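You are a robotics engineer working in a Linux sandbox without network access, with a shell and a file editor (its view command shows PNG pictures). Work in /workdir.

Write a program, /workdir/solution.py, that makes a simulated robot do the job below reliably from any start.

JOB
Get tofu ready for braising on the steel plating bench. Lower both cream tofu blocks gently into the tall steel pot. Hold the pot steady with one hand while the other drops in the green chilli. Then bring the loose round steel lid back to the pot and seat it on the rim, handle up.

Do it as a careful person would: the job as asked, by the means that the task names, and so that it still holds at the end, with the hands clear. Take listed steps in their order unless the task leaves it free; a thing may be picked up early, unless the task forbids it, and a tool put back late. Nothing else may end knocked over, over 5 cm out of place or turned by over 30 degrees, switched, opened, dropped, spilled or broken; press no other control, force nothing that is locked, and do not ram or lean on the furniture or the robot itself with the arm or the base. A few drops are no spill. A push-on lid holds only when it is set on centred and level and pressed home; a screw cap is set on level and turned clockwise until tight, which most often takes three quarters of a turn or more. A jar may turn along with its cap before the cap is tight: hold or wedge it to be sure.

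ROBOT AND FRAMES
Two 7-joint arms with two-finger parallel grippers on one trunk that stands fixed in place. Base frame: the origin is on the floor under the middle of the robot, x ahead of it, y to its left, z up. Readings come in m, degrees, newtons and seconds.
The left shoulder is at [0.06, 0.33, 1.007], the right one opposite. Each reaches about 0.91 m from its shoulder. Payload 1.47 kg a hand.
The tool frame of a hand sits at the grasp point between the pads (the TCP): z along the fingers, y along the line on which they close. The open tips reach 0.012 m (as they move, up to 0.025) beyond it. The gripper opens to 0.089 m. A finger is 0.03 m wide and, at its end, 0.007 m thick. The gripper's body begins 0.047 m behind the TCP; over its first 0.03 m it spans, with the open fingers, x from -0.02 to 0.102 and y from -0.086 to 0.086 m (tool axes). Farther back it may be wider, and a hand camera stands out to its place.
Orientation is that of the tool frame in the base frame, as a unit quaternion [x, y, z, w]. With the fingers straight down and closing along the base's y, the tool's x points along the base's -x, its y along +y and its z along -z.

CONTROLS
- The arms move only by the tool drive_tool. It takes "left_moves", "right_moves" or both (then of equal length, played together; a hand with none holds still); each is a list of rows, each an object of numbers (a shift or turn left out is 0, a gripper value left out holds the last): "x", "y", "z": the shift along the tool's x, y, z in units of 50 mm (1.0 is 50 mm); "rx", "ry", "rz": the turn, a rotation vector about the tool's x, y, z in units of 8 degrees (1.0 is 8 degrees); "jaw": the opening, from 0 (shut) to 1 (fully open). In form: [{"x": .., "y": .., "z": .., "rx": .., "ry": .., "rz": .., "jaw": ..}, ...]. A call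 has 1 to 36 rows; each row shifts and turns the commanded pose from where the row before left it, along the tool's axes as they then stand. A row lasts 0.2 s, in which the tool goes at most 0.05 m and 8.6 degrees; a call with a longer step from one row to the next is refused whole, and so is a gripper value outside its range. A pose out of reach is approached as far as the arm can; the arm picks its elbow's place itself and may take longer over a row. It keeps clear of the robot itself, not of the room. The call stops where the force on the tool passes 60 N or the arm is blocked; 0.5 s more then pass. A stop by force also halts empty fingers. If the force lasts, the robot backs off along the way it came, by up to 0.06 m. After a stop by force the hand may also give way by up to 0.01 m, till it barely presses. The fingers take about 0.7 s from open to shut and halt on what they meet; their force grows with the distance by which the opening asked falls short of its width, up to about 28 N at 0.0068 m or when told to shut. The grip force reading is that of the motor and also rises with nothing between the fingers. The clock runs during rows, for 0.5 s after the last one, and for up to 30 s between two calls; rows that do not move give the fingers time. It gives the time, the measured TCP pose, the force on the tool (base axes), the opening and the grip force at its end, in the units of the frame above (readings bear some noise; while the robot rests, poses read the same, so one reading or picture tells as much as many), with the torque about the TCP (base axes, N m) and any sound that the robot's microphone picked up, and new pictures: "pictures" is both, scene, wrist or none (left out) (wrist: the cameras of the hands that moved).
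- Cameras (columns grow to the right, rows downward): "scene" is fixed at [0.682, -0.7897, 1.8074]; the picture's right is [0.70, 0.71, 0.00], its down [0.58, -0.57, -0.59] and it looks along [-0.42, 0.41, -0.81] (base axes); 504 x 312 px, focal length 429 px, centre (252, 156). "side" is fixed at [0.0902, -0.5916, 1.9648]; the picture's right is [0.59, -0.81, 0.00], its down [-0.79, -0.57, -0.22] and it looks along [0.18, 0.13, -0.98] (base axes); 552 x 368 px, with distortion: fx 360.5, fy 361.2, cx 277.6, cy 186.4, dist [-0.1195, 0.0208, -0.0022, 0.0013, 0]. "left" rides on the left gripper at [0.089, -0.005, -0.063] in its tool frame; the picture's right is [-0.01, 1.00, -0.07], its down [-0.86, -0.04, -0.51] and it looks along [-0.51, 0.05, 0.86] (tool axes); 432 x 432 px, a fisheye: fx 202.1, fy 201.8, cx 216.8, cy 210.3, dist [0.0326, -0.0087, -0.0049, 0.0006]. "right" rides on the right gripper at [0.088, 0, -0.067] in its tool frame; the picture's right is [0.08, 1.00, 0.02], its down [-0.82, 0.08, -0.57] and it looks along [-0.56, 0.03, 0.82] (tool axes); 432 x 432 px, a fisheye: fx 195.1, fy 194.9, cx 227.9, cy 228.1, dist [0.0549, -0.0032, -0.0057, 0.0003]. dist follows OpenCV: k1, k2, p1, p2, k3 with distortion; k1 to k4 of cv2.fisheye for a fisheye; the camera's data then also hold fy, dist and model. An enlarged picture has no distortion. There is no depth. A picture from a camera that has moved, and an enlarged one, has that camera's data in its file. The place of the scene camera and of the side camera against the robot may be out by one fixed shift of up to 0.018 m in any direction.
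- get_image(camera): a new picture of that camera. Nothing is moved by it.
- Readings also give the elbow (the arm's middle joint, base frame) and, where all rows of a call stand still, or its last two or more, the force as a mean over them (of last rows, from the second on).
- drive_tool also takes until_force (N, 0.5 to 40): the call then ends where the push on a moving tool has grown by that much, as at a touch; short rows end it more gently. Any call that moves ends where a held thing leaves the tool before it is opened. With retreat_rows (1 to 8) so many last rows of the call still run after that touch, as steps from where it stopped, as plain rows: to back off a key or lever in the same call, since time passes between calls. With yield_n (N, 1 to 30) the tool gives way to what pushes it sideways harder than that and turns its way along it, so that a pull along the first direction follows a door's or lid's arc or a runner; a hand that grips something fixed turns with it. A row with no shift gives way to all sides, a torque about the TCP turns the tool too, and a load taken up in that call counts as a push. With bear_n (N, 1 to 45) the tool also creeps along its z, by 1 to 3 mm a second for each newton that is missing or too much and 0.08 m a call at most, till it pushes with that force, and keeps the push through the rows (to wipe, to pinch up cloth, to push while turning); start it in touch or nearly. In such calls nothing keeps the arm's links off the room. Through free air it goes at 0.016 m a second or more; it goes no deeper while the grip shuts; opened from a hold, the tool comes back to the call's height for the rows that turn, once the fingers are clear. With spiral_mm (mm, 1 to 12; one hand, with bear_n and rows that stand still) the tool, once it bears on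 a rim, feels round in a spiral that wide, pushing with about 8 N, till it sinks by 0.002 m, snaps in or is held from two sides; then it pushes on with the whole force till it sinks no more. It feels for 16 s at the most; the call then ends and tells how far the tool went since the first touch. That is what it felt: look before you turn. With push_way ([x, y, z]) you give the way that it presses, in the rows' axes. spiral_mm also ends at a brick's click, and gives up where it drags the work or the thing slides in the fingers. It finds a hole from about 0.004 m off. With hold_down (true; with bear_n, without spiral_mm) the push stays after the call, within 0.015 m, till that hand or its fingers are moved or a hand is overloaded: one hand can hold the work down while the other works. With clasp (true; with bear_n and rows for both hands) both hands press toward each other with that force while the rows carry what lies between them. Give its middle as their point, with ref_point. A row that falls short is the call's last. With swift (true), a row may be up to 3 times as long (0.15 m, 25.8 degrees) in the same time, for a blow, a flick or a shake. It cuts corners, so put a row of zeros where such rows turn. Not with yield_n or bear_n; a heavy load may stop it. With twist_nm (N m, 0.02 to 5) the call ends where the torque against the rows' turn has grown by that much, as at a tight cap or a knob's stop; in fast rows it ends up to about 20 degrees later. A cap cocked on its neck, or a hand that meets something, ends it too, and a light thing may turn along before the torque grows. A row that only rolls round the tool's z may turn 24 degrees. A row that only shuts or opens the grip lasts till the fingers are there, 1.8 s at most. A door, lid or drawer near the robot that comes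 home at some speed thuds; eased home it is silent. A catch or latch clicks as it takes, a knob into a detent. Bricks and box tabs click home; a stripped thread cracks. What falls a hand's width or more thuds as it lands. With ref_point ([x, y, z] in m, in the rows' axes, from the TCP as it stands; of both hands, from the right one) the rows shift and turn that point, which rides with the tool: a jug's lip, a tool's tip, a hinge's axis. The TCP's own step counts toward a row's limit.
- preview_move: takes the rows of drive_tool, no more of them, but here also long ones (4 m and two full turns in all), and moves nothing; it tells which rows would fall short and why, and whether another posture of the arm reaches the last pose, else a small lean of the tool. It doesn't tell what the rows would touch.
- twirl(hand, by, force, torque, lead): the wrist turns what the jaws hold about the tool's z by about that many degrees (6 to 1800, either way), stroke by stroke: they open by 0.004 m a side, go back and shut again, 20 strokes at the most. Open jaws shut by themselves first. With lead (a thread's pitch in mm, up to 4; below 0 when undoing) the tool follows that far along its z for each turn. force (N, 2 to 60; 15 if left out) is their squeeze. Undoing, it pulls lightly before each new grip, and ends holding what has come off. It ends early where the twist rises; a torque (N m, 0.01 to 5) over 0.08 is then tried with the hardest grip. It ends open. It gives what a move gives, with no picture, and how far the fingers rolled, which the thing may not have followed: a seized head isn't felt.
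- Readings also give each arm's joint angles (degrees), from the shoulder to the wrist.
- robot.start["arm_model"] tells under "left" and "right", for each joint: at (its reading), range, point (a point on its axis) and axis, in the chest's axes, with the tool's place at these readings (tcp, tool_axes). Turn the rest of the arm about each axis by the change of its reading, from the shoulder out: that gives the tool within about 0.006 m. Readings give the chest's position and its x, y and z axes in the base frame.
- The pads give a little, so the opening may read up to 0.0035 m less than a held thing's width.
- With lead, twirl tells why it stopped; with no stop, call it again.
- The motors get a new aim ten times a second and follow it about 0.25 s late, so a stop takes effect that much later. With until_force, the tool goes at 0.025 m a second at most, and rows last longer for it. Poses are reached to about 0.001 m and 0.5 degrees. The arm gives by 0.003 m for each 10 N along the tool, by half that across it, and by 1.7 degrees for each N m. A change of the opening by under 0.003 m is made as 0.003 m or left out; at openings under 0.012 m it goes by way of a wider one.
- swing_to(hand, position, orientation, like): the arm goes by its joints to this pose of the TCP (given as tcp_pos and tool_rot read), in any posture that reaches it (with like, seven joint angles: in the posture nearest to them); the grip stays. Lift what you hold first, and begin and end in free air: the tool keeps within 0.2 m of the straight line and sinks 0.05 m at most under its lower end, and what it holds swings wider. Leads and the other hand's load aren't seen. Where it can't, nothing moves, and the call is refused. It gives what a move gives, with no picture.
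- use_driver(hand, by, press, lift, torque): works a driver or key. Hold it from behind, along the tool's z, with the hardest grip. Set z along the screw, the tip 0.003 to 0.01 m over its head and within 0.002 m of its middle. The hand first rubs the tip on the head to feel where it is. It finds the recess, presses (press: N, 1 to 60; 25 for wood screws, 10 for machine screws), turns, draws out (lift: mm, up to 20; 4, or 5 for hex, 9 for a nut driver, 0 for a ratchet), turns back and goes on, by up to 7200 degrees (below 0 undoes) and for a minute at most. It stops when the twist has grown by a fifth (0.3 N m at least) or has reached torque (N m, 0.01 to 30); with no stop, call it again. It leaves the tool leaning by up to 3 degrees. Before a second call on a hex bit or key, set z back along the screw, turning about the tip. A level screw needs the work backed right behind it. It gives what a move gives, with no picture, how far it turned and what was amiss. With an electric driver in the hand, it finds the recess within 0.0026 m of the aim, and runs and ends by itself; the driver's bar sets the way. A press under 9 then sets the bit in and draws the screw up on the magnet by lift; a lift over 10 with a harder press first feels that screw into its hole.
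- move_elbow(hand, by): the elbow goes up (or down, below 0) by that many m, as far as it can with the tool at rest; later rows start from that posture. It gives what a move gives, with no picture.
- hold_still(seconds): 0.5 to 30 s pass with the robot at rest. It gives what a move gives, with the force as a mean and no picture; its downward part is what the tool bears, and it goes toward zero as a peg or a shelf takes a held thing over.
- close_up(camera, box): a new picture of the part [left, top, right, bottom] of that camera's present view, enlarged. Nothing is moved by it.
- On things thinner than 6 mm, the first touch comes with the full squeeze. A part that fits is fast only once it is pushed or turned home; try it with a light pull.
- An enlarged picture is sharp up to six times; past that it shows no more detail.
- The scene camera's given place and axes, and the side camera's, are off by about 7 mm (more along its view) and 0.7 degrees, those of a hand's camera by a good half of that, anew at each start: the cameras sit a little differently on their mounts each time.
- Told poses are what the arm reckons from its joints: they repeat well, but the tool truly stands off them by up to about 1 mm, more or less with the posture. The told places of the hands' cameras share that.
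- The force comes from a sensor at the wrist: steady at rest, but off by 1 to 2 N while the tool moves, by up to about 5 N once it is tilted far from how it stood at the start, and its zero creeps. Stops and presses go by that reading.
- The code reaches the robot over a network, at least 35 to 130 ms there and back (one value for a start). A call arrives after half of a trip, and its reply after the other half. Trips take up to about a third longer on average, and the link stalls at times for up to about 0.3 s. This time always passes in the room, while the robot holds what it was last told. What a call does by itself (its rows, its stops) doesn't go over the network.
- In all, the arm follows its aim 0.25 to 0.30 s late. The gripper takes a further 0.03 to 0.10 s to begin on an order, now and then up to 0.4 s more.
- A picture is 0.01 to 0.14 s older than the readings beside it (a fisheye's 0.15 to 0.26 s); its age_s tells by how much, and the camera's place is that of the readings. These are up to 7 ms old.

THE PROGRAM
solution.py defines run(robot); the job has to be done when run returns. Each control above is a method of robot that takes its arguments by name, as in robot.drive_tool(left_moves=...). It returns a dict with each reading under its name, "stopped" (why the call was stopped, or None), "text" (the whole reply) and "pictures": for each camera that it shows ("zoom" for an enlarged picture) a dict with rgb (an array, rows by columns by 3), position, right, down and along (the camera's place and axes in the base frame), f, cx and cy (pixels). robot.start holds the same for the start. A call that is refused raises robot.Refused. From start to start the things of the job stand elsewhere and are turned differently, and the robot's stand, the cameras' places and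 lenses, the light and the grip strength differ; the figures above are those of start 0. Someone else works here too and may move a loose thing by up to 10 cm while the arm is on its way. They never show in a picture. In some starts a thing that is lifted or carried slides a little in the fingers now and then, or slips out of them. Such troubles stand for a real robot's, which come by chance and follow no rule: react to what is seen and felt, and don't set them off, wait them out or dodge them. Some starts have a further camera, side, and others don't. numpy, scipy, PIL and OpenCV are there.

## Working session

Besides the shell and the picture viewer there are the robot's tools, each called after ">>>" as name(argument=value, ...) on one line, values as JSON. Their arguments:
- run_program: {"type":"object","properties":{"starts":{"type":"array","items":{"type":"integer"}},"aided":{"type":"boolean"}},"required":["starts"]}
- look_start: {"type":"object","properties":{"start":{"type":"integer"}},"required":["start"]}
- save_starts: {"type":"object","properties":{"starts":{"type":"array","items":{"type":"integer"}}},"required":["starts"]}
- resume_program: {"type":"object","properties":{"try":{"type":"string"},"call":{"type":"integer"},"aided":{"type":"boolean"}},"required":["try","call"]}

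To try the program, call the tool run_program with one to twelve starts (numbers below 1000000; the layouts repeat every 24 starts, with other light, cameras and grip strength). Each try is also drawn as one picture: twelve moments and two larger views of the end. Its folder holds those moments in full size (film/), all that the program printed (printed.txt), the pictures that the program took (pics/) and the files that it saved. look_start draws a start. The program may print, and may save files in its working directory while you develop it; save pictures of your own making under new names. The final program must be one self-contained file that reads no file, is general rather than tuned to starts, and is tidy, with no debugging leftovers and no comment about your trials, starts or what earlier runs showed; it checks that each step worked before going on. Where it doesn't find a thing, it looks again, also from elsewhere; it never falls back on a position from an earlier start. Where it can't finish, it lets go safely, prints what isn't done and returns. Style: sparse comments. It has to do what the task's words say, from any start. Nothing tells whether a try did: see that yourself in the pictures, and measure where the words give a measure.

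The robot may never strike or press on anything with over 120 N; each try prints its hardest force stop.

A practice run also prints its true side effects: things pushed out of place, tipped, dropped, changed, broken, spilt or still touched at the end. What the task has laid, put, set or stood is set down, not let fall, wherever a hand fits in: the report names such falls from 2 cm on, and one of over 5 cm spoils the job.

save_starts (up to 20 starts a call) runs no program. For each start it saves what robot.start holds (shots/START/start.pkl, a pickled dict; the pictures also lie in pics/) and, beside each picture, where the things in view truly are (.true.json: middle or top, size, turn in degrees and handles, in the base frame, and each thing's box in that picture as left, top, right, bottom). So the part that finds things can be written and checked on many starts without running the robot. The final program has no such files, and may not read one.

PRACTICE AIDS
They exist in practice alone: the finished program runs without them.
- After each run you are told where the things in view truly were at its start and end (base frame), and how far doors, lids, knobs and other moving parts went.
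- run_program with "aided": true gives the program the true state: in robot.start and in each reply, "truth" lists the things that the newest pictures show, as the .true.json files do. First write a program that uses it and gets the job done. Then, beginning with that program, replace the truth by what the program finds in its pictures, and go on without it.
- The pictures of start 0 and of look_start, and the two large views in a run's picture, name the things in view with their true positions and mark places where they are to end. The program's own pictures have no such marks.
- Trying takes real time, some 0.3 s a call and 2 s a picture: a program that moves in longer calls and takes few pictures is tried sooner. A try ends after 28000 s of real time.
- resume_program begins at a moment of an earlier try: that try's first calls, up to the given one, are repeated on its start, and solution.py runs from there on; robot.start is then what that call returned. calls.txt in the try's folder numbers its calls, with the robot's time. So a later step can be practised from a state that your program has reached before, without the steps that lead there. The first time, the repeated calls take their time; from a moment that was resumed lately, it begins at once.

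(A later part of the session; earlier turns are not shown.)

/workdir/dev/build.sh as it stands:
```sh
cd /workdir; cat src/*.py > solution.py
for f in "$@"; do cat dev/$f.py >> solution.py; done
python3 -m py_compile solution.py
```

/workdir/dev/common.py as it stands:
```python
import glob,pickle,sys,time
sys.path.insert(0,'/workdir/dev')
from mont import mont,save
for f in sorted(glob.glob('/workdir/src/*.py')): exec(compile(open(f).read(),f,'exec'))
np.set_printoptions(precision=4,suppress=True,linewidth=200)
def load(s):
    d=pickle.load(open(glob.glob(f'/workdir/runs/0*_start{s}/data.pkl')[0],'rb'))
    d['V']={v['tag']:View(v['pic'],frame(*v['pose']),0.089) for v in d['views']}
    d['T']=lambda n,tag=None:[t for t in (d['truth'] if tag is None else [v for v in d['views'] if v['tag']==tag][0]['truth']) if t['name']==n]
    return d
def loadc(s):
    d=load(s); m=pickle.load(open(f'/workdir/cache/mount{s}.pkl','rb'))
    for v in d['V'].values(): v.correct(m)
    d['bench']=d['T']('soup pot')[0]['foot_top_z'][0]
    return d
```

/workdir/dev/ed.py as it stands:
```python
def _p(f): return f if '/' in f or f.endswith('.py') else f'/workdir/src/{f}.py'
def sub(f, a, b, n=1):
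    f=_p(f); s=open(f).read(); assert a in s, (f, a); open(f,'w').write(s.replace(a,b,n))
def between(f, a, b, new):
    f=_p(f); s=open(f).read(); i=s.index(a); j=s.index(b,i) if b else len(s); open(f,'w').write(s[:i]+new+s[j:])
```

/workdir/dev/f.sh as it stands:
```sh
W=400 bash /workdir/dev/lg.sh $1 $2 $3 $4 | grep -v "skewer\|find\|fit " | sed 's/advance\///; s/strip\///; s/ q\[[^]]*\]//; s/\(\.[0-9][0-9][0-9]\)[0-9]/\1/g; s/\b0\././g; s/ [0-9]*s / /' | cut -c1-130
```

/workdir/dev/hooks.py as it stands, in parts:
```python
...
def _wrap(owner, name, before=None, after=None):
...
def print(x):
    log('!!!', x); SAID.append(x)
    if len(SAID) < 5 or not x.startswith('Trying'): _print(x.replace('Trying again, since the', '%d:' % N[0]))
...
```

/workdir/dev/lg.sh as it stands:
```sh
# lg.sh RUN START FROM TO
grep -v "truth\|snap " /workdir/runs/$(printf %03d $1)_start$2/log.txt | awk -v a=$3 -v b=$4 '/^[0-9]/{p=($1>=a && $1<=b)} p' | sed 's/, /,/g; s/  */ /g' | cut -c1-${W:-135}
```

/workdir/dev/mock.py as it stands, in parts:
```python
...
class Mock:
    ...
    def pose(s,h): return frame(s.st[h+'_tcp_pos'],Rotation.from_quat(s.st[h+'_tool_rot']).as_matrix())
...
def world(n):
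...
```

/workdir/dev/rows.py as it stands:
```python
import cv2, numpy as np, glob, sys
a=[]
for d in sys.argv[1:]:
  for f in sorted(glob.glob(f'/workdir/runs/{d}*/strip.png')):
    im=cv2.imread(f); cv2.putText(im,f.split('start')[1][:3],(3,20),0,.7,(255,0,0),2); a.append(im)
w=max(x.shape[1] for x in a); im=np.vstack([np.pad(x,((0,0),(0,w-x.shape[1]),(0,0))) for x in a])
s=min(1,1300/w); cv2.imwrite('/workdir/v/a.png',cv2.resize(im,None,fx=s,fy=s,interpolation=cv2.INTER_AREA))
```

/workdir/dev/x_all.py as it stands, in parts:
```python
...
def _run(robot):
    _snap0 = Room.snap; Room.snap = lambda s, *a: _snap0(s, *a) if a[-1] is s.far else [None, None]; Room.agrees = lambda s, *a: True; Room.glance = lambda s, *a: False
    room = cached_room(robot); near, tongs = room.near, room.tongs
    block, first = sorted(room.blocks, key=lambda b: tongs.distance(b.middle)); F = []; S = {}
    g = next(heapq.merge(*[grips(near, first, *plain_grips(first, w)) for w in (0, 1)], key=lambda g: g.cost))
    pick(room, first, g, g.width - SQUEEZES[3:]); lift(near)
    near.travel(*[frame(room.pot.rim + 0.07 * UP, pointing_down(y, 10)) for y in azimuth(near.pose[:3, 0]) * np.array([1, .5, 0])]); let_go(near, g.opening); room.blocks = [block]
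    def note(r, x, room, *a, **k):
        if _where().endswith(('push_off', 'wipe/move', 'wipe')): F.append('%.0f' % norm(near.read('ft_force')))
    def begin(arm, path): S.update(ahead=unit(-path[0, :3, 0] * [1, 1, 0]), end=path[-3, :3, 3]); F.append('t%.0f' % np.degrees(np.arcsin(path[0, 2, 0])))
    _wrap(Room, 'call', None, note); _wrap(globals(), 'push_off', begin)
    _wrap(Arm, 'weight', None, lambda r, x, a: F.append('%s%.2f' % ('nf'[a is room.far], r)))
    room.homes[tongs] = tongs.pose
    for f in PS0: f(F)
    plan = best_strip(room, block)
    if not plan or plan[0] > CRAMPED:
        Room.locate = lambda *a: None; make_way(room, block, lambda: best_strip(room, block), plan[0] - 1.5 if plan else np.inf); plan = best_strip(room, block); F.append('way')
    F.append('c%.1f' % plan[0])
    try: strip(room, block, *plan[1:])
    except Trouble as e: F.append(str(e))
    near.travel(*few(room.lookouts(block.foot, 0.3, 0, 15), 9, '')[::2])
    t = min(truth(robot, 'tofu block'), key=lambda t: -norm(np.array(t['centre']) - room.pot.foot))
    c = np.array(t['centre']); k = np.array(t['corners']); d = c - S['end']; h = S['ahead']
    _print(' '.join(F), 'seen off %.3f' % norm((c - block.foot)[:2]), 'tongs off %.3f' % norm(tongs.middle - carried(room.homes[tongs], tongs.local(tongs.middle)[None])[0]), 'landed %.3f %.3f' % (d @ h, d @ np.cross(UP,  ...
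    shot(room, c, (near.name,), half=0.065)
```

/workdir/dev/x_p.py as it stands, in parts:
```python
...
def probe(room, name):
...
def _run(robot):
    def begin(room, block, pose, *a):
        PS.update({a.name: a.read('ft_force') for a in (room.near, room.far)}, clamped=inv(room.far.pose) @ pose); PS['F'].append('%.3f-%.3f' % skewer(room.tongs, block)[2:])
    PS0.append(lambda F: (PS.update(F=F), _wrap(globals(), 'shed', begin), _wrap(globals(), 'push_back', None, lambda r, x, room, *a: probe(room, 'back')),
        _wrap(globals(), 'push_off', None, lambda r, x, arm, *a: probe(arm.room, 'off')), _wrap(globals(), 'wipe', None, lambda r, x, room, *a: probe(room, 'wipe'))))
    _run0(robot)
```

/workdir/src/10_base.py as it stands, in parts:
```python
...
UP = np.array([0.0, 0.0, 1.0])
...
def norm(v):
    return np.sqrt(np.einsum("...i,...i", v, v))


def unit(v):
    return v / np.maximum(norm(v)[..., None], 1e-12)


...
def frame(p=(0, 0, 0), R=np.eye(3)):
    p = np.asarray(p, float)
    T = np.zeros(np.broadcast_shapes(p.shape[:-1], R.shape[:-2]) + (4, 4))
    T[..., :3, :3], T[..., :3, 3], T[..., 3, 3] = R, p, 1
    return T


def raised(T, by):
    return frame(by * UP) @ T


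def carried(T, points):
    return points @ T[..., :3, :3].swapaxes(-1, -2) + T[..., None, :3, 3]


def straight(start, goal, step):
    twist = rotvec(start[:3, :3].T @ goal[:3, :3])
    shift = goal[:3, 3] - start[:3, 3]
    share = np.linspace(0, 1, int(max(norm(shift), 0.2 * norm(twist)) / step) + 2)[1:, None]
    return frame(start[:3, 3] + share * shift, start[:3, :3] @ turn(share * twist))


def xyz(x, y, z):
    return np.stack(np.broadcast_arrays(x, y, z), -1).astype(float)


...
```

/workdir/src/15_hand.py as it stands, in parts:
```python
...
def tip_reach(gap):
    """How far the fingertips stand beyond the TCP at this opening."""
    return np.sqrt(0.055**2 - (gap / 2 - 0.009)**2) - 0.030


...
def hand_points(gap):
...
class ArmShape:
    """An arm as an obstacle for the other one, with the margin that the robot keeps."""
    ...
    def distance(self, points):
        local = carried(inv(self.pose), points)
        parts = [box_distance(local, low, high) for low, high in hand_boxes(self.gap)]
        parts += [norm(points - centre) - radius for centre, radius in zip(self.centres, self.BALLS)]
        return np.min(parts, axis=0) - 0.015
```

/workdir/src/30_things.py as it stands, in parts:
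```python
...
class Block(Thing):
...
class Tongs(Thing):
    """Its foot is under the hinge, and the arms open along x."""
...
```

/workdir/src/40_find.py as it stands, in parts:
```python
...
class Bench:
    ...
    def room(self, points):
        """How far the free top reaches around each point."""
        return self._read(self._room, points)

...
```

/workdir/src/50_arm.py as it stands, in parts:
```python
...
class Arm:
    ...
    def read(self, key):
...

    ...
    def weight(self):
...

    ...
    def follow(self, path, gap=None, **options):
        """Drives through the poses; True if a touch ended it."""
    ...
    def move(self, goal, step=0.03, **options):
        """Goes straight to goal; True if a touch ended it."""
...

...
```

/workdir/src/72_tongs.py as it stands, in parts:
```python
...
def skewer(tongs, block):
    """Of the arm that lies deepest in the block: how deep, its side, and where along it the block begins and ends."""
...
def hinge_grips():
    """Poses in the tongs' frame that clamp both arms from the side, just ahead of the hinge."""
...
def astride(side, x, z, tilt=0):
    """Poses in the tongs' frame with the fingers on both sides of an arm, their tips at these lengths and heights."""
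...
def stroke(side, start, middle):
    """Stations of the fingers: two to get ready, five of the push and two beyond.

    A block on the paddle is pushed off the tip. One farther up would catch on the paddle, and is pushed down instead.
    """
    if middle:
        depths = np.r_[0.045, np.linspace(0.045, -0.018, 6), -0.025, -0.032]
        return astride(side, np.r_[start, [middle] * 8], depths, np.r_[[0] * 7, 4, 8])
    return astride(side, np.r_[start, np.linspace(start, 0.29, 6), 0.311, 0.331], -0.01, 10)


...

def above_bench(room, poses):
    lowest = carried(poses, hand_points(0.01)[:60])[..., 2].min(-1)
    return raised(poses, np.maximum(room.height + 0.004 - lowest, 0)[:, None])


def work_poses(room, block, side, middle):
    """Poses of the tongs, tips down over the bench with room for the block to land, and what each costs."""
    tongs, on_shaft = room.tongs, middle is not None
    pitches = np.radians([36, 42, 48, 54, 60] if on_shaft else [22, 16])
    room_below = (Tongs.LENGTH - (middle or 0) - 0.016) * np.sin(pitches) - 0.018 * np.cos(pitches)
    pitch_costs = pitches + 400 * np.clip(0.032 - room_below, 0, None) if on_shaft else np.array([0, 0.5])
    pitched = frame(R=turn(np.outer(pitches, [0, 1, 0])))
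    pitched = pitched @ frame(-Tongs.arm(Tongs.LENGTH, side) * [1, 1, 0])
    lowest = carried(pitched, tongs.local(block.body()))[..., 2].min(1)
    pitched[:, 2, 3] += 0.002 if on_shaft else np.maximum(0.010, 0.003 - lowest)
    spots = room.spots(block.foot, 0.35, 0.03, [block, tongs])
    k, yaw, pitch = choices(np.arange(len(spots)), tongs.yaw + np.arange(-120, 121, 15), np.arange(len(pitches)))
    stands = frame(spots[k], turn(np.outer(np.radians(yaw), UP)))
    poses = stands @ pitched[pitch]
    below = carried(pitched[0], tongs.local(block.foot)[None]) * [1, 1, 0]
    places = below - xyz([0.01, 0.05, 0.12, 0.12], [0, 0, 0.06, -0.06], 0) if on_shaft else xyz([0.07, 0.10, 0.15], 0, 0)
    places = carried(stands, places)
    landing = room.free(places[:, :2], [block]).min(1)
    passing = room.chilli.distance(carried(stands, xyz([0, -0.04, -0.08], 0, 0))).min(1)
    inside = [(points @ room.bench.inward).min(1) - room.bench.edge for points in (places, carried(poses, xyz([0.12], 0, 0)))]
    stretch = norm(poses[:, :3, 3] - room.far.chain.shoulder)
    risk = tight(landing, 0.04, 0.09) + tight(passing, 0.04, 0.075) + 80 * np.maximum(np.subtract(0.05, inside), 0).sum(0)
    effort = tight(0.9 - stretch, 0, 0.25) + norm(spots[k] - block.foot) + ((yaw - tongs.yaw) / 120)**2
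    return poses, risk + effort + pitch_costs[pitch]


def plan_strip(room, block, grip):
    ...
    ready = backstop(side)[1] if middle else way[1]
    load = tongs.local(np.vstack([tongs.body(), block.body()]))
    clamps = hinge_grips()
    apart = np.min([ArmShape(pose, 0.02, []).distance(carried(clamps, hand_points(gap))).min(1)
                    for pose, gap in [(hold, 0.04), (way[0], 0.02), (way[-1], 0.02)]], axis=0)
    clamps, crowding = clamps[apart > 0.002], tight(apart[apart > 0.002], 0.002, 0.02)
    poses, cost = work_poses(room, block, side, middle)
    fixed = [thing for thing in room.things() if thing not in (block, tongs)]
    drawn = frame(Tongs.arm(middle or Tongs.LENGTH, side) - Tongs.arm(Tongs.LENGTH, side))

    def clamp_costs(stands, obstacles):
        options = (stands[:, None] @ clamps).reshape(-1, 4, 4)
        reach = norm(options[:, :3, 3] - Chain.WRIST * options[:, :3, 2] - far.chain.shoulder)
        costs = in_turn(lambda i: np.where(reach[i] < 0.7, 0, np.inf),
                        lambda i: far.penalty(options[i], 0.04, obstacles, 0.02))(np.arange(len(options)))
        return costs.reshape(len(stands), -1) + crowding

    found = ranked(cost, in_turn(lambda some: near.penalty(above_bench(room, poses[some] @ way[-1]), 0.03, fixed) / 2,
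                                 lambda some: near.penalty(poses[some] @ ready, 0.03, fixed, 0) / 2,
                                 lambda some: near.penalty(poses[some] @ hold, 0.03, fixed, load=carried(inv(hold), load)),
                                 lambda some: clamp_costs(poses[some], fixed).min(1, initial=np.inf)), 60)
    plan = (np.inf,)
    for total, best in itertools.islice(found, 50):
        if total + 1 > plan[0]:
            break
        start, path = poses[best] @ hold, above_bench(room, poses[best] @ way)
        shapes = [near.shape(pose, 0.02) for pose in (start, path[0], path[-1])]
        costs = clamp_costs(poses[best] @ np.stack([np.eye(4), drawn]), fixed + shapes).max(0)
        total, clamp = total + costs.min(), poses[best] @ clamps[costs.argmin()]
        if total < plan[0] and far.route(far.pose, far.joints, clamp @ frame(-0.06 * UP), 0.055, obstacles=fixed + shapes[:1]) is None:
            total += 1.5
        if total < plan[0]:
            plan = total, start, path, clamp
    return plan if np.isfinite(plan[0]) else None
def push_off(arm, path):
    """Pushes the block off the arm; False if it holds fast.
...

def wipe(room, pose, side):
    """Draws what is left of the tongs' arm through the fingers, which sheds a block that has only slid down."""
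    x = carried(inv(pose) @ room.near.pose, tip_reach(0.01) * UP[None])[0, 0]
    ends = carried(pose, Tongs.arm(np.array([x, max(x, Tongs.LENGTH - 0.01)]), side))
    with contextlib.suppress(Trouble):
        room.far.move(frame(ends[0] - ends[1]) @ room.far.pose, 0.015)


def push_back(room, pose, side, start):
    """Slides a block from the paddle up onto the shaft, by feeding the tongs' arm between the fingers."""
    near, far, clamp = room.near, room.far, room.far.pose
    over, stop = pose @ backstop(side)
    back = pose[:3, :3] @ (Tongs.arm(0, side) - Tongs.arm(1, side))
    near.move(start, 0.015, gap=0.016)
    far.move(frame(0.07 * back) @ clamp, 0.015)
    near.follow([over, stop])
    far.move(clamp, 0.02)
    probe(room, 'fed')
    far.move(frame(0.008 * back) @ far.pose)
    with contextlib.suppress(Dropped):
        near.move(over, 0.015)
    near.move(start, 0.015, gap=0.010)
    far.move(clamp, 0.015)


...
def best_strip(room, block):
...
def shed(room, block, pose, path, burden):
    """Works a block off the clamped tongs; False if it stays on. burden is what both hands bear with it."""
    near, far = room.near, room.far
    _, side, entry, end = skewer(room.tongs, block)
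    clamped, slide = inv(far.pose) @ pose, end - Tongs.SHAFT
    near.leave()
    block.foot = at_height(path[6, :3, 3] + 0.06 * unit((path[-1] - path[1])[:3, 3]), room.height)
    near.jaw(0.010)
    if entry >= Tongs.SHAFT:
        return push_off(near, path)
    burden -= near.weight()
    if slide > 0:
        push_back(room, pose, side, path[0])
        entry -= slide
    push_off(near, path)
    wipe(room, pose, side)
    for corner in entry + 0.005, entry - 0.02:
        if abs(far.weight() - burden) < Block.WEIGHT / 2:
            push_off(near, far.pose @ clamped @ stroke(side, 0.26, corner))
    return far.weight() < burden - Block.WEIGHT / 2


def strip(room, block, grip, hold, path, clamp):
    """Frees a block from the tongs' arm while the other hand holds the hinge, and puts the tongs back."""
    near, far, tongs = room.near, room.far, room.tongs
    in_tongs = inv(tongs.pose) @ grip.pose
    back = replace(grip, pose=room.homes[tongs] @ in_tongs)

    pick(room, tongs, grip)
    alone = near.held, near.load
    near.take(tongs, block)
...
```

```bash
cd /workdir; python3 dev/rows.py 130; bash dev/f.sh 130 291 28 50 | grep "push_off\|wipe" ; bash dev/f.sh 130 265 28 60 | grep "push_off\|wipe"; bash dev/f.sh 130 257 12 20
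```

```text
33 shed/push_off/move r[.553,-.237,.953] F[-.1,.1,1.4] g10.1/.1 
34 shed/push_off/move r[.559,-.253,.939] F[-.2,.1,1.7] g10.1/.1 
35 shed/push_off r[.543,-.221,.889] F[-.5,.2,2.3] g10.1/.0 
36 shed/wipe/move l[.494,-.067,1.009] F[16.2,-35.6,-27.2] g18.5/21.4 
33 shed/push_off/move r[.512,-.346,.957] F[.0,-.3,.4] g10.0/.1 
34 shed/push_off/move r[.520,-.378,.935] F[.3,-.1,.5] g10.0/.1 
35 shed/push_off r[.511,-.353,.896] F[-.7,-12.4,20.8] g12.9/7.4 
36 shed/push_off r[.501,-.333,.871] F[.5,.1,1.6] g9.6/.5 
37 shed/wipe/move l[.481,-.201,.994] F[-4.1,6.0,3.0] g18.1/27.9 the held thing left the tool
12 pick/move r[.682,-.243,.889] F[.3,-.3,-.7] g21.8/.0 
13 pick/feel/move r[.684,-.242,.856] F[.1,.2,.0] g21.8/.0 
14 pick/jaw r[.684,-.242,.857] F[1.3,.1,.0] g4.1/25.8 
15 lift/move r[.683,-.242,.902] F[.3,.3,-2.4] g4.1/25.8 
16 travel r[.570,-.300,.960] F[1.3,.3,-.2] g0.0/22.1 the held thing left the tool
17 travel r[.473,-.345,1.040] F[.3,.2,-.2] g0.0/22.7 
Traceback (most recent call last):
 File "solution.py",line 2229,in run
 _run(robot)
 ~~~~^^^^^^^
 File "solution.py",line 2323,in _run
 _run0(robot)
 ~~~~~^^^^^^^
 File "solution.py",line 2303,in _run
 c = np.array(t['centre']); k = np.array(t['corners']); d = c - S['end']; h = S['ahead']
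 ~^^^^^^^
KeyError: 'end'

!!! KeyError: 'end'
cpu 6.51460895
```

View /workdir/v/a.png

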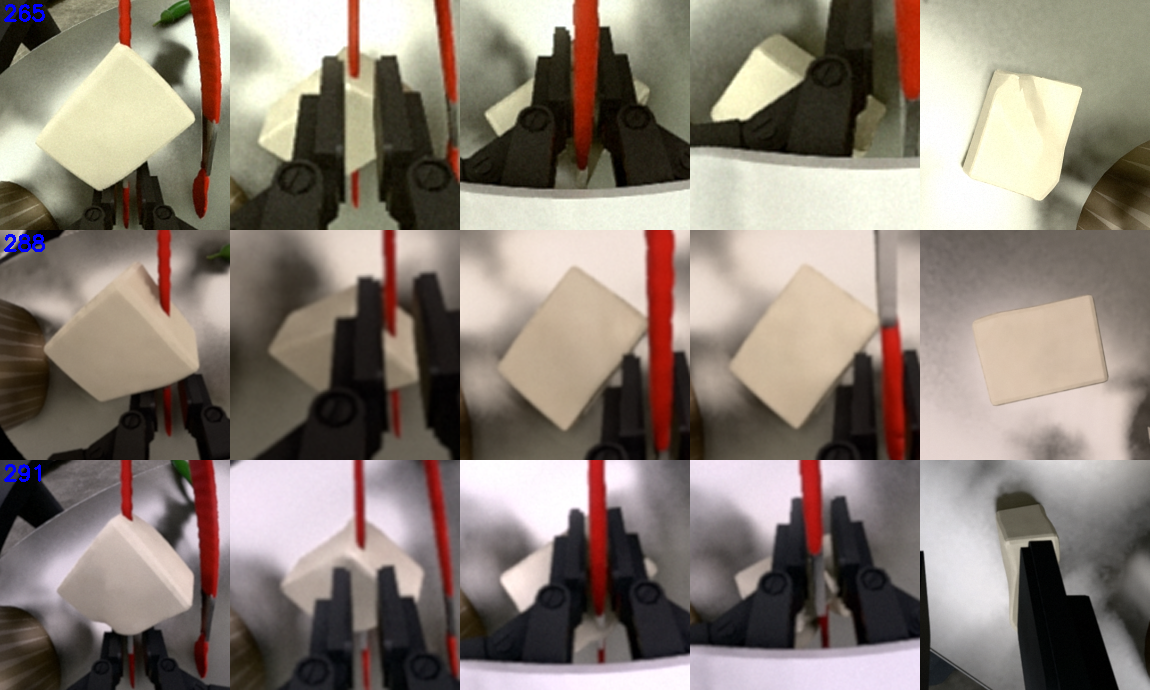

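```bash
cd /workdir
cd dev; cat > e_.py <<'E'
from ed import *
between('72_tongs','    if middle:\n        depths','    return astride(side, np.r_[start, np.lin','''    if middle:
        return astride(side, np.r_[start, [middle] * 7], np.r_[0.045, np.linspace(0.045, -0.015, 6), -0.033])
''')
between('72_tongs','def above_bench','def work_poses','''def above_bench(room, poses, on_shaft):
    lowest = carried(poses, hand_points(0.01)[:60])[..., 2].min(-1)
    return raised(poses, np.maximum(room.height + (0.026 if on_shaft else 0.004) - lowest, 0)[:, None])


''')
between('72_tongs','    pitches = np.radians([36','    pitched = frame(R','''    pitches = np.radians([20, 24, 28] if on_shaft else [22, 16])
''')
sub('72_tongs','pitch_costs[pitch]','pitch / 2')
sub('72_tongs','below - xyz([0.01, 0.05, 0.12, 0.12], [0, 0, 0.06, -0.06], 0)','below - xyz([0, 0.06, 0.08, 0.08], [0, 0, 0.03, -0.03], 0)')
sub('72_tongs','above_bench(room, poses[some] @ way[-1])','above_bench(room, poses[some] @ way[-1], middle)')
sub('72_tongs','above_bench(room, poses[best] @ way)','above_bench(room, poses[best] @ way, middle)')
sub('72_tongs','Tongs.arm(middle or Tongs.LENGTH, side) - Tongs.arm(Tongs.LENGTH, side)','Tongs.arm(0, side) - Tongs.arm(0.07 if middle else 0, side)')
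between('72_tongs','def wipe(','def push_back(','''def pin_down(room, pose, path):
    """Pushes a block down from the shaft and holds it on the bench, while the other hand lifts the tongs out of it."""
    near, far = room.near, room.far
    rise = frame((carried(inv(pose) @ path[6], tip_reach(0.01) * UP[None])[0, 2] + 0.033) * pose[:3, 2])
    near.move(path[1], 0.015)
    for stations in path[2:7], path[6:7]:
        with contextlib.suppress(Dropped):
            near.follow(stations)
    probe(room, 'pinned')
    for arm, goal in (far, far.pose), (near, path[1]), (near, path[1]):
        with contextlib.suppress(Dropped):
            arm.move(rise @ goal, 0.015)
        if arm is far: probe(room, 'lifted')


''')
between('72_tongs','    push_off(near, path)\n    wipe','def strip(','''    pin_down(room, pose, path)
    return far.weight() < burden - Block.WEIGHT / 2


''')
sub('x_p.py',"_wrap(globals(), 'wipe', None, lambda r, x, room, *a: probe(room, 'wipe'))","_wrap(globals(), 'pin_down', None, lambda r, x, room, *a: probe(room, 'up'))")
sub('x_all.py',"('push_off', 'wipe/move', 'wipe')","('push_off', 'pin_down/move', 'pin_down')")
sub('x_all.py',"_wrap(globals(), 'push_off', begin)","_wrap(globals(), 'shed', lambda room, b, p, path, *a: begin(None, path))")
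sub('x_all.py',"d = c - S['end']; h = S['ahead']","d = c - S.get('end', c); h = S.get('ahead', UP)")
E
python3 e_.py; cd ..; bash dev/build.sh hooks world x_var x_all x_p
```

```text
(no output)
```

>>> run_program(starts=[265,291,137,276], aided=true)

```text
start 265: the program ran to its end; ended at 24 s after 10 calls; force stops 0; side effects: none; picture: runs/131_start265/film.png
truly, at the start (base frame, m): tofu block middle [0.534, -0.345, 0.827]; soup pot middle [0.403, -0.518, 0.902], turned 144.0 degrees; tofu block middle [0.629, -0.252, 0.827]; chilli middle [0.536, -0.165, 0.822], turned -124.0 degrees; pot lid middle [0.159, -0.637, 0.832], turned 115.0 degrees
truly, at the end (base frame, m): tofu block middle [0.416, -0.507, 0.843]; soup pot middle [0.403, -0.518, 0.902], turned 144.0 degrees; tofu block middle [0.629, -0.252, 0.827]; chilli middle [0.536, -0.165, 0.822], turned -124.0 degrees; pot lid middle [0.159, -0.637, 0.832], turned 115.0 degrees; induction plate heat dial middle [0.652, -0.466, 0.849], turned to 210.0 degrees (shut 210.0, open 0.0); takeaway tray middle [0.322, -0.74, 0.836], turned -136.0 degrees; takeaway tray middle [0.322, -0.74, 0.83], turned -136.0 degrees; bench cloth middle [0.581, -0.694, 0.813], its own corners [[0.682, -0.654, 0.813], [0.681, -0.654, 0.815], [0.536, -0.789, 0.815], [0.538, -0.791, 0.813]], 53% lying open; fried spring roll middle [0.443, -0.849, 0.827], turned 144.0 degrees
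truly, parts that move: induction plate heat dial turns from 210 (shut) to 0 (open) degrees: 210 at the start, 210 to 210 on the way, 210 at the end
TypeError: 'NoneType' object is not subscriptable

start 291: the program ran to its end; ended at 23 s after 10 calls; force stops 0; side effects: none; picture: runs/131_start291/film.png
truly, at the start (base frame, m): tofu block middle [0.557, -0.275, 0.833]; soup pot middle [0.424, -0.371, 0.908], turned 125.0 degrees; tofu block middle [0.644, -0.175, 0.833]; chilli middle [0.56, -0.065, 0.828], turned 129.0 degrees; pot lid middle [0.262, -0.527, 0.838], turned 159.0 degrees
truly, at the end (base frame, m): tofu block middle [0.435, -0.358, 0.849]; soup pot middle [0.424, -0.371, 0.908], turned 125.0 degrees; tofu block middle [0.644, -0.175, 0.833]; chilli middle [0.56, -0.065, 0.828], turned 129.0 degrees; pot lid middle [0.262, -0.527, 0.838], turned 159.0 degrees; induction plate heat dial middle [0.685, -0.386, 0.855], turned to 210.0 degrees (shut 210.0, open 0.0); takeaway tray middle [0.377, -0.694, 0.842], turned -125.0 degrees; takeaway tray middle [0.377, -0.694, 0.836], turned -125.0 degrees; bench cloth middle [0.632, -0.619, 0.82], its own corners [[0.729, -0.571, 0.819], [0.728, -0.572, 0.821], [0.594, -0.718, 0.821], [0.597, -0.719, 0.819]], 53% lying open
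truly, parts that move: induction plate heat dial turns from 210 (shut) to 0 (open) degrees: 210 at the start, 210 to 210 on the way, 210 at the end
TypeError: 'NoneType' object is not subscriptable

start 137: the program ran to its end; ended at 26 s after 10 calls; force stops 0; side effects: none; picture: runs/131_start137/film.png
truly, at the start (base frame, m): tofu block middle [0.521, -0.342, 0.841]; soup pot middle [0.424, -0.532, 0.916], turned 113.0 degrees; tofu block middle [0.615, -0.251, 0.841]; chilli middle [0.301, -0.364, 0.836], turned 3.0 degrees; pot lid middle [0.115, -0.644, 0.846], turned 74.0 degrees
truly, at the end (base frame, m): tofu block middle [0.403, -0.514, 0.847]; soup pot middle [0.424, -0.532, 0.916], turned 113.0 degrees; tofu block middle [0.615, -0.251, 0.841]; chilli middle [0.301, -0.364, 0.836], turned 3.0 degrees; pot lid middle [0.115, -0.644, 0.846], turned 74.0 degrees; induction plate heat dial middle [0.638, -0.464, 0.862], turned to 210.0 degrees (shut 210.0, open 0.0); bench cloth middle [0.563, -0.691, 0.827], its own corners [[0.665, -0.652, 0.826], [0.664, -0.653, 0.828], [0.517, -0.786, 0.828], [0.519, -0.788, 0.826]], 53% lying open; takeaway tray middle [0.309, -0.765, 0.85], turned -136.0 degrees; takeaway tray middle [0.309, -0.765, 0.844], turned -136.0 degrees; fried spring roll middle [0.436, -0.865, 0.84], turned 131.0 degrees
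truly, parts that move: induction plate heat dial turns from 210 (shut) to 0 (open) degrees: 210 at the start, 210 to 210 on the way, 210 at the end
TypeError: 'NoneType' object is not subscriptable

start 276: the program ran to its end; ended at 24 s after 10 calls; force stops 0; side effects: none; picture: runs/131_start276/film.png
truly, at the start (base frame, m): tofu block middle [0.508, -0.411, 0.844]; soup pot middle [0.401, -0.507, 0.919], turned -47.0 degrees; tofu block middle [0.612, -0.323, 0.845]; chilli middle [0.673, -0.225, 0.839], turned -160.0 degrees; pot lid middle [0.1, -0.675, 0.849], turned -179.0 degrees
truly, at the end (base frame, m): tofu block middle [0.429, -0.484, 0.86]; soup pot middle [0.401, -0.507, 0.919], turned -47.0 degrees; tofu block middle [0.612, -0.323, 0.845]; chilli middle [0.673, -0.225, 0.839], turned -160.0 degrees; pot lid middle [0.1, -0.675, 0.849], turned -179.0 degrees; induction plate heat dial middle [0.618, -0.539, 0.866], turned to 210.0 degrees (shut 210.0, open 0.0); bench cloth middle [0.533, -0.762, 0.831], its own corners [[0.636, -0.729, 0.83], [0.635, -0.729, 0.832], [0.482, -0.855, 0.832], [0.484, -0.857, 0.83]], 53% lying open; tongs middle [0.679, -0.375, 0.844], turned -170.0 degrees; takeaway tray middle [0.275, -0.823, 0.853], turned -139.0 degrees
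truly, parts that move: induction plate heat dial turns from 210 (shut) to 0 (open) degrees: 210 at the start, 210 to 210 on the way, 210 at the end
TypeError: 'NoneType' object is not subscriptable
```

```bash
cd /workdir; bash dev/build.sh; cd dev; cat > t_s.py <<'E'
import mock
from mock import *
def apart(x,z,tilt,side=-1):
    c=hinge_grips(); pose=astride(side,np.array([x]),np.array([z]),tilt)[0]
    return (1000*ArmShape(pose,0.02,[]).distance(carried(c,hand_points(0.02))).min(1)).round().astype(int)
if len(sys.argv)==1:
    for a in [(.163,-.033,0),(.163,-.033,8),(.163,-.02,0),(.163,-.01,0),(.175,-.033,0),(.155,.002,10)]: print(a,apart(*a))
for n in map(int,sys.argv[1:]):
    room=world(n); block,first=sorted(room.blocks,key=lambda b:room.tongs.distance(b.middle)); room.blocks=[block]; t=time.time()
    p=best_strip(room,block)
    print(n,np.round(skewer(room.tongs,block),3),p and ('c%.1f'%p[0],p[3][1][:3,3].round(2),'pitch %.0f'%np.degrees(np.arcsin(p[3][0][2,0]))),'%ds'%(time.time()-t),flush=True)
E
python3 t_s.py
```

```text
(0.163, -0.033, 0) [ -1  -1  -1  -1  -1  -1  -1  -1  -5  -5 -13 -13 -14 -14 -18 -24]
(0.163, -0.033, 8) [  6   6  11  11  13  13  13  13   9   9   1   1  -8  -8 -16 -24]
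(0.163, -0.02, 0) [  5   5   7   7   8   8  10  10  -5  -5 -13 -13 -14 -14 -18 -21]
(0.163, -0.01, 0) [  5   5   7   7   8   8  10  10  -5  -5 -13 -13 -14 -14 -17 -17]
(0.175, -0.033, 0) [ -1  -1  -1  -1  -1  -1  -1  -1  -1  -1  -2  -2 -10 -10 -18 -22]
(0.155, 0.002, 10) [15 19 22 22 24 24 27 27 19 19 15 15 13  5 12 -1]
```

```bash
cd /workdir/dev; cat > e_.py <<'E'
from ed import *
sub('72_tongs','-0.015, 6), -0.033])','-0.015, 6), -0.033], [0] * 7 + [9])')
sub('72_tongs','def pin_down(room, pose, path):','def pin_down(room, pose, way):')
between('72_tongs','    rise = frame((carried','    near.move(path[1], 0.015)\n    for stations in path[2:7]','''    path = above_bench(room, pose @ way, True)
    rise = path[6] @ inv(pose @ way[7])
''')
sub('72_tongs','    pin_down(room, pose, path)\n','    pin_down(room, pose, stroke(side, 0, carried(inv(pose) @ path[1], UP[None] * 0)[0, 0]))\n')
E
python3 e_.py; cd ..; bash dev/build.sh; cd dev; python3 t_s.py 0 1 3 & python3 t_s.py 12 17 22; wait
```

```text
0 [ 0.011 -1.     0.194  0.23 ] ('c3.6', array([ 0.53, -0.32,  0.92]), 'pitch 20') 1s
12 [ 0.014 -1.     0.166  0.212] ('c4.5', array([ 0.5 , -0.36,  0.93]), 'pitch 20') 2s
1 [ 0.015 -1.     0.164  0.232] ('c3.7', array([ 0.49, -0.33,  0.92]), 'pitch 20') 2s
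3 [ 0.015 -1.     0.194  0.26 ] ('c3.5', array([ 0.53, -0.21,  0.92]), 'pitch 20') 1s
17 [ 0.014 -1.     0.178  0.232] ('c2.3', array([ 0.51, -0.34,  0.93]), 'pitch 20') 2s
22 [ 0.015 -1.     0.168  0.226] ('c5.8', array([ 0.63, -0.13,  0.93]), 'pitch 20') 2s
```

```bash
cd /workdir; bash dev/build.sh hooks world x_var x_all x_p
```

```text
(no output)
```

>>> run_program(starts=[265,291,137,276], aided=true)

```text
start 265: the program ran to its end; ended at 125 s after 69 calls; force stops 0; side effects: none; picture: runs/132_start265/film.png
truly, at the start (base frame, m): tofu block middle [0.534, -0.345, 0.827]; soup pot middle [0.403, -0.518, 0.902], turned 144.0 degrees; tofu block middle [0.629, -0.252, 0.827]; chilli middle [0.536, -0.165, 0.822], turned -124.0 degrees; pot lid middle [0.159, -0.637, 0.832], turned 115.0 degrees
truly, at the end (base frame, m): tofu block middle [0.414, -0.508, 0.843]; soup pot middle [0.403, -0.518, 0.902], turned 144.0 degrees; tofu block middle [0.452, -0.299, 0.827]; chilli middle [0.536, -0.165, 0.822], turned -124.0 degrees; pot lid middle [0.159, -0.637, 0.832], turned 115.0 degrees; induction plate heat dial middle [0.652, -0.466, 0.849], turned to 210.0 degrees (shut 210.0, open 0.0); tongs middle [0.704, -0.293, 0.827], turned -172.0 degrees; rice bowl middle [0.364, -0.346, 0.624], turned 55.0 degrees; rice bowl middle [0.364, -0.346, 0.61], turned -63.0 degrees; side plate middle [0.527, -0.258, 0.614], turned -111.0 degrees; rice bowl middle [0.364, -0.346, 0.582], turned -33.0 degrees
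truly, parts that move: induction plate heat dial turns from 210 (shut) to 0 (open) degrees: 210 at the start, 210 to 210 on the way, 210 at the end
c3.7 n2.10 f-0.30 0.164-0.232 t20 n-0.20 | fed 163,-30,12 | back 164,-31,11 0 36 15 | pinned 147,-32,-32 16 | lifted 148,-32,-49 1 0 | up 144,-31,-67 f1.00 seen off 0.005 tongs off 0.000 landed -0.031 -0.013 sides [67. 51. 74. 50.] top 0.031

start 291: the program ran to its end; ended at 123 s after 68 calls; force stops 0; side effects: none; picture: runs/132_start291/film.png
truly, at the start (base frame, m): tofu block middle [0.557, -0.275, 0.833]; soup pot middle [0.424, -0.371, 0.908], turned 125.0 degrees; tofu block middle [0.644, -0.175, 0.833]; chilli middle [0.56, -0.065, 0.828], turned 129.0 degrees; pot lid middle [0.262, -0.527, 0.838], turned 159.0 degrees
truly, at the end (base frame, m): tofu block middle [0.433, -0.36, 0.849]; soup pot middle [0.424, -0.371, 0.908], turned 125.0 degrees; tofu block middle [0.49, -0.185, 0.833]; chilli middle [0.56, -0.065, 0.828], turned 129.0 degrees; pot lid middle [0.262, -0.527, 0.838], turned 159.0 degrees; induction plate heat dial middle [0.685, -0.386, 0.855], turned to 210.0 degrees (shut 210.0, open 0.0); tongs middle [0.745, -0.21, 0.833], turned -168.0 degrees
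truly, parts that move: induction plate heat dial turns from 210 (shut) to 0 (open) degrees: 210 at the start, 210 to 210 on the way, 210 at the end
c3.5 n-0.00 f-0.20 0.194-0.260 t20 n-2.20 | fed 178,-31,13 | back 168,-32,13 1 42 22 | pinned 153,-28,-31 22 | lifted 154,-29,-46 1 1 | up 154,-32,-51 f1.00 seen off 0.005 tongs off 0.002 landed -0.026 -0.013 sides [67. 51. 73. 50.] top 0.031

start 137: the program ran to its end; ended at 124 s after 69 calls; force stops 0; side effects: none; picture: runs/132_start137/film.png
truly, at the start (base frame, m): tofu block middle [0.521, -0.342, 0.841]; soup pot middle [0.424, -0.532, 0.916], turned 113.0 degrees; tofu block middle [0.615, -0.251, 0.841]; chilli middle [0.301, -0.364, 0.836], turned 3.0 degrees; pot lid middle [0.115, -0.644, 0.846], turned 74.0 degrees
truly, at the end (base frame, m): tofu block middle [0.403, -0.514, 0.847]; soup pot middle [0.424, -0.532, 0.916], turned 113.0 degrees; tofu block middle [0.477, -0.325, 0.841]; chilli middle [0.301, -0.364, 0.836], turned 3.0 degrees; pot lid middle [0.115, -0.644, 0.846], turned 74.0 degrees; induction plate heat dial middle [0.638, -0.464, 0.862], turned to 210.0 degrees (shut 210.0, open 0.0); tongs middle [0.713, -0.267, 0.841], turned -148.0 degrees
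truly, parts that move: induction plate heat dial turns from 210 (shut) to 0 (open) degrees: 210 at the start, 210 to 210 on the way, 210 at the end
c2.3 n2.30 f0.80 0.178-0.232 t20 n-0.00 | fed 177,-42,5 | back 179,-41,3 1 6 6 | pinned 176,-44,-18 3 | lifted 177,-46,-49 1 0 | up 176,-47,-49 f1.80 seen off 0.001 tongs off 0.000 landed -0.007 -0.024 sides [48. 67. 54. 75.] top 0.039

start 276: the program ran to its end; ended at 111 s after 60 calls; force stops 0; side effects: none; picture: runs/132_start276/film.png
truly, at the start (base frame, m): tofu block middle [0.508, -0.411, 0.844]; soup pot middle [0.401, -0.507, 0.919], turned -47.0 degrees; tofu block middle [0.612, -0.323, 0.845]; chilli middle [0.673, -0.225, 0.839], turned -160.0 degrees; pot lid middle [0.1, -0.675, 0.849], turned -179.0 degrees
truly, at the end (base frame, m): tofu block middle [0.424, -0.486, 0.86]; soup pot middle [0.401, -0.507, 0.919], turned -47.0 degrees; tofu block middle [0.631, -0.325, 0.845]; chilli middle [0.673, -0.225, 0.839], turned -160.0 degrees; pot lid middle [0.1, -0.675, 0.849], turned -179.0 degrees; tongs middle [0.679, -0.377, 0.846], turned -168.0 degrees; induction plate heat dial middle [0.618, -0.539, 0.866], turned to 210.0 degrees (shut 210.0, open 0.0); side plate middle [0.751, -0.065, 0.864], turned 169.0 degrees; side plate middle [0.751, -0.065, 0.853], turned -50.0 degrees; side plate middle [0.752, -0.065, 0.842], turned 164.0 degrees; induction plate middle [0.794, -0.62, 0.862], turned -139.0 degrees; sizzle plate middle [0.807, -0.636, 0.912], turned 131.0 degrees; sizzle board middle [0.939, -0.177, 0.937], turned 169.0 degrees; rice bowl middle [0.404, -0.427, 0.641], turned -9.0 degrees; side plate middle [0.567, -0.345, 0.609], turned 80.0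 degrees; sizzle board middle [0.938, -0.177, 0.913], turned 169.0 degrees
truly, parts that move: induction plate heat dial turns from 210 (shut) to 0 (open) degrees: 210 at the start, 210 to 210 on the way, 210 at the end
c4.5 n2.80 f3.70 0.166-0.212 t20 n0.40 | fed 173,-45,12 | back 175,-44,11 0 3 1 | pinned 139,-48,-16 1 | lifted 140,-39,-27 1 1 | up 153,-36,-26 f6.30 seen off 0.019 tongs off 0.000 landed 0.054 0.132 sides [69. 55. 68. 47.] top 0.049
```

```bash
cd /workdir; python3 dev/rows.py 132; bash dev/f.sh 132 291 28 50 | grep "pin_down" ; bash dev/f.sh 132 276 15 44
```

```text
33 shed/pin_down/move r[.526,-.210,.922] F[-.3,.0,1.2] g10.1/.0 
34 shed/pin_down r[.522,-.202,.896] F[-1.4,-11.3,40.5] g11.5/3.8 
35 shed/pin_down r[.507,-.188,.860] F[.5,-1.2,22.3] g10.3/1.1 
36 shed/pin_down/move l[.456,-.092,.915] F[1.4,-.8,-8.9] g18.7/21.7 
37 shed/pin_down/move r[.511,-.196,.899] F[-.1,.1,.8] g10.1/.0 the held thing left the tool
38 shed/pin_down/move r[.521,-.203,.951] F[-.1,-.1,.8] g10.1/.0 
15 lift/move r[.683,-.340,.904] F[.2,-.3,-2.7] g4.0/19.0 
16 travel r[.468,-.318,.946] F[.0,-.3,-2.5] g4.0/18.7 
 weight right 2.8
18 move r[.469,-.317,.910] F[-1.6,.7,.5] g4.0/19.2 
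19 travel l[.456,-.187,.934] F[-2.1,.0,-3.9] g54.9/.0 
 weight left 3.7
21 feel/move l[.434,-.242,.922] F[-1.8,.6,-4.0] g54.9/.0 
22 jaw l[.434,-.241,.922] F[-1.5,.0,-1.8] g17.9/20.6 
23 shed/jaw r[.469,-.317,.909] F[.0,-.3,-.2] g10.0/.0 
 weight right .4
25 shed/push_back/move r[.472,-.319,.949] F[.1,-.3,-.5] g16.0/.0 
26 shed/push_back/move l[.397,-.186,.945] F[-1.7,.4,-5.9] g17.9/20.6 
27 shed/push_back r[.514,-.386,.869] F[-.2,-.4,-.6] g16.0/.0 
28 shed/push_back/move l[.434,-.243,.921] F[-2.9,.9,-5.6] g17.9/21.6 
29 shed/push_back/move l[.431,-.235,.924] F[-2.0,.2,-6.2] g17.9/20.7 
30 shed/push_back/move r[.525,-.401,.919] F[.2,-.3,-.6] g16.0/.1 
31 shed/push_back/move r[.471,-.318,.949] F[.0,-.4,-.5] g10.0/.0 
32 shed/push_back/move l[.434,-.242,.922] F[-2.0,.5,-5.8] g17.9/20.9 
33 shed/pin_down/move r[.501,-.365,.931] F[.0,-.1,.1] g10.0/.0 
34 shed/pin_down r[.489,-.349,.884] F[2.3,-1.0,.5] g10.0/.0 
35 shed/pin_down r[.487,-.348,.883] F[1.2,-.7,-.1] g10.0/.3 
36 shed/pin_down/move l[.430,-.237,.932] F[-2.1,.6,-6.2] g17.9/20.7 
37 shed/pin_down/move r[.496,-.356,.961] F[.3,-.2,-.6] g10.0/.0 
38 shed/pin_down/move r[.497,-.356,.961] F[.1,-.2,-.5] g10.0/.0 
 weight left 6.3
40 regrip/jaw r[.497,-.356,.961] F[-.1,-.2,-.4] g36.0/.0 
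41 regrip/feel/move r[.465,-.315,.933] F[.6,-.2,-.4] g36.0/.1 
42 regrip/jaw r[.465,-.314,.933] F[1.2,.9,-.3] g4.0/19.2 
43 withdraw/jaw l[.430,-.237,.932] F[-1.9,.4,-3.9] g55.3/.0 
44 withdraw/move l[.451,-.180,.938] F[-1.9,.6,-3.8] g55.3/.0 
```

View /workdir/v/a.png

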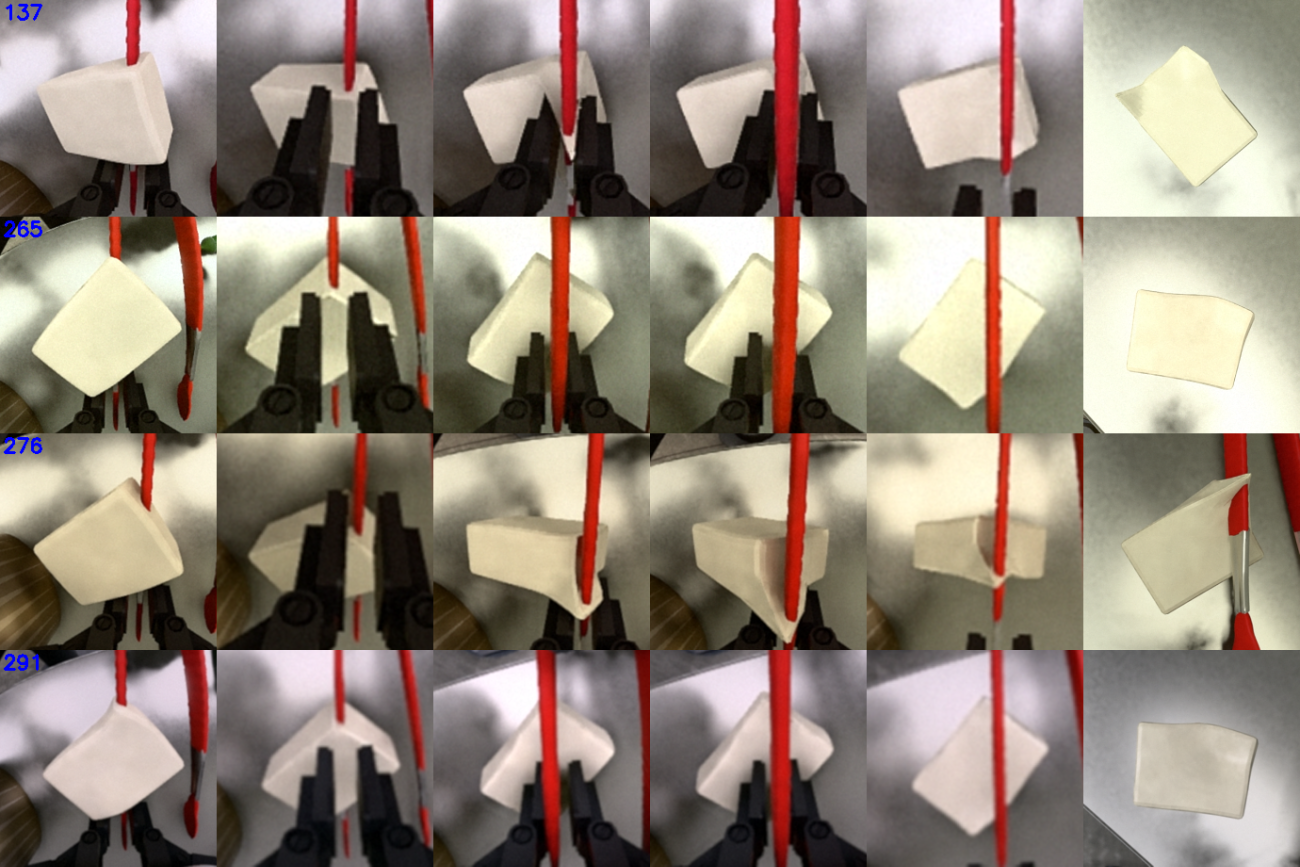

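```bash
cd /workdir/dev; cat > e_.py <<'E'
from ed import *
between('72_tongs','    if middle:\n        return astride','    return astride(side, np.r_[start, np.lin','''    if middle:
        return astride(side, np.array([start, middle - 0.018, middle, middle]), [0.045, 0.045, -0.008, -0.033], [8, 4, 0, 9])
''')
sub('72_tongs','[20, 24, 28] if on_shaft','[17, 20, 23] if on_shaft')
between('72_tongs','    rise = path[6] @','    for arm, goal in','''    rise = path[2] @ inv(pose @ way[3])
    near.move(path[1], 0.015)
    rest = near.read("ft_force")
    for _ in range(6):
        wiggle = near.pose @ frame(xyz(0, [0.003, -0.003, 0], [0.002, 0.004, 0.005]))
        with contextlib.suppress(Trouble):
            near.follow(wiggle if norm(near.read("ft_force") - rest) > 10 else straight(near.pose, path[2], 0.013))
        if near.pose[2, 3] < path[2, 2, 3] + 0.005:
            break
    else:
        rise = np.eye(4)
    probe(room, 'pinned')
''')
sub('72_tongs','path[1], UP[None] * 0','path[2], UP[None] * 0')
sub('72_tongs','path[6, :3, 3] + 0.06 * unit((path[-1] - path[1])[:3, 3])','path[-1, :3, 3] + 0.02 * unit((path[-1] - path[1])[:3, 3])')
sub('x_all.py',"end=path[-3, :3, 3]); F.append('t%.0f' % np.degrees(np.arcsin(path[0, 2, 0])))","end=path[-1, :3, 3]); F.append('t%.0f' % np.degrees(np.arcsin(path[2, 2, 0])))")
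sub('72_tongs',"    probe(room, 'fed')\n","")
sub('72_tongs',"        if arm is far: probe(room, 'lifted')\n","")
E
python3 e_.py; cd ..; bash dev/build.sh; cd dev; python3 t_s.py 0 1 3 & python3 t_s.py 12 17 22; wait; cd ..; bash dev/build.sh hooks world x_var x_all x_p
```

```text
0 [ 0.011 -1.     0.194  0.23 ] ('c4.0', array([ 0.52, -0.3 ,  0.92]), 'pitch 25') 1s
12 [ 0.014 -1.     0.166  0.212] ('c4.7', array([ 0.49, -0.35,  0.93]), 'pitch 25') 1s
1 [ 0.015 -1.     0.164  0.232] ('c4.1', array([ 0.48, -0.31,  0.92]), 'pitch 25') 2s
17 [ 0.014 -1.     0.178  0.232] ('c2.7', array([ 0.5 , -0.32,  0.93]), 'pitch 25') 2s
3 [ 0.015 -1.     0.194  0.26 ] ('c4.0', array([ 0.52, -0.2 ,  0.93]), 'pitch 28') 1s
22 [ 0.015 -1.     0.168  0.226] ('c5.6', array([ 0.61, -0.12,  0.93]), 'pitch 25') 2s
```

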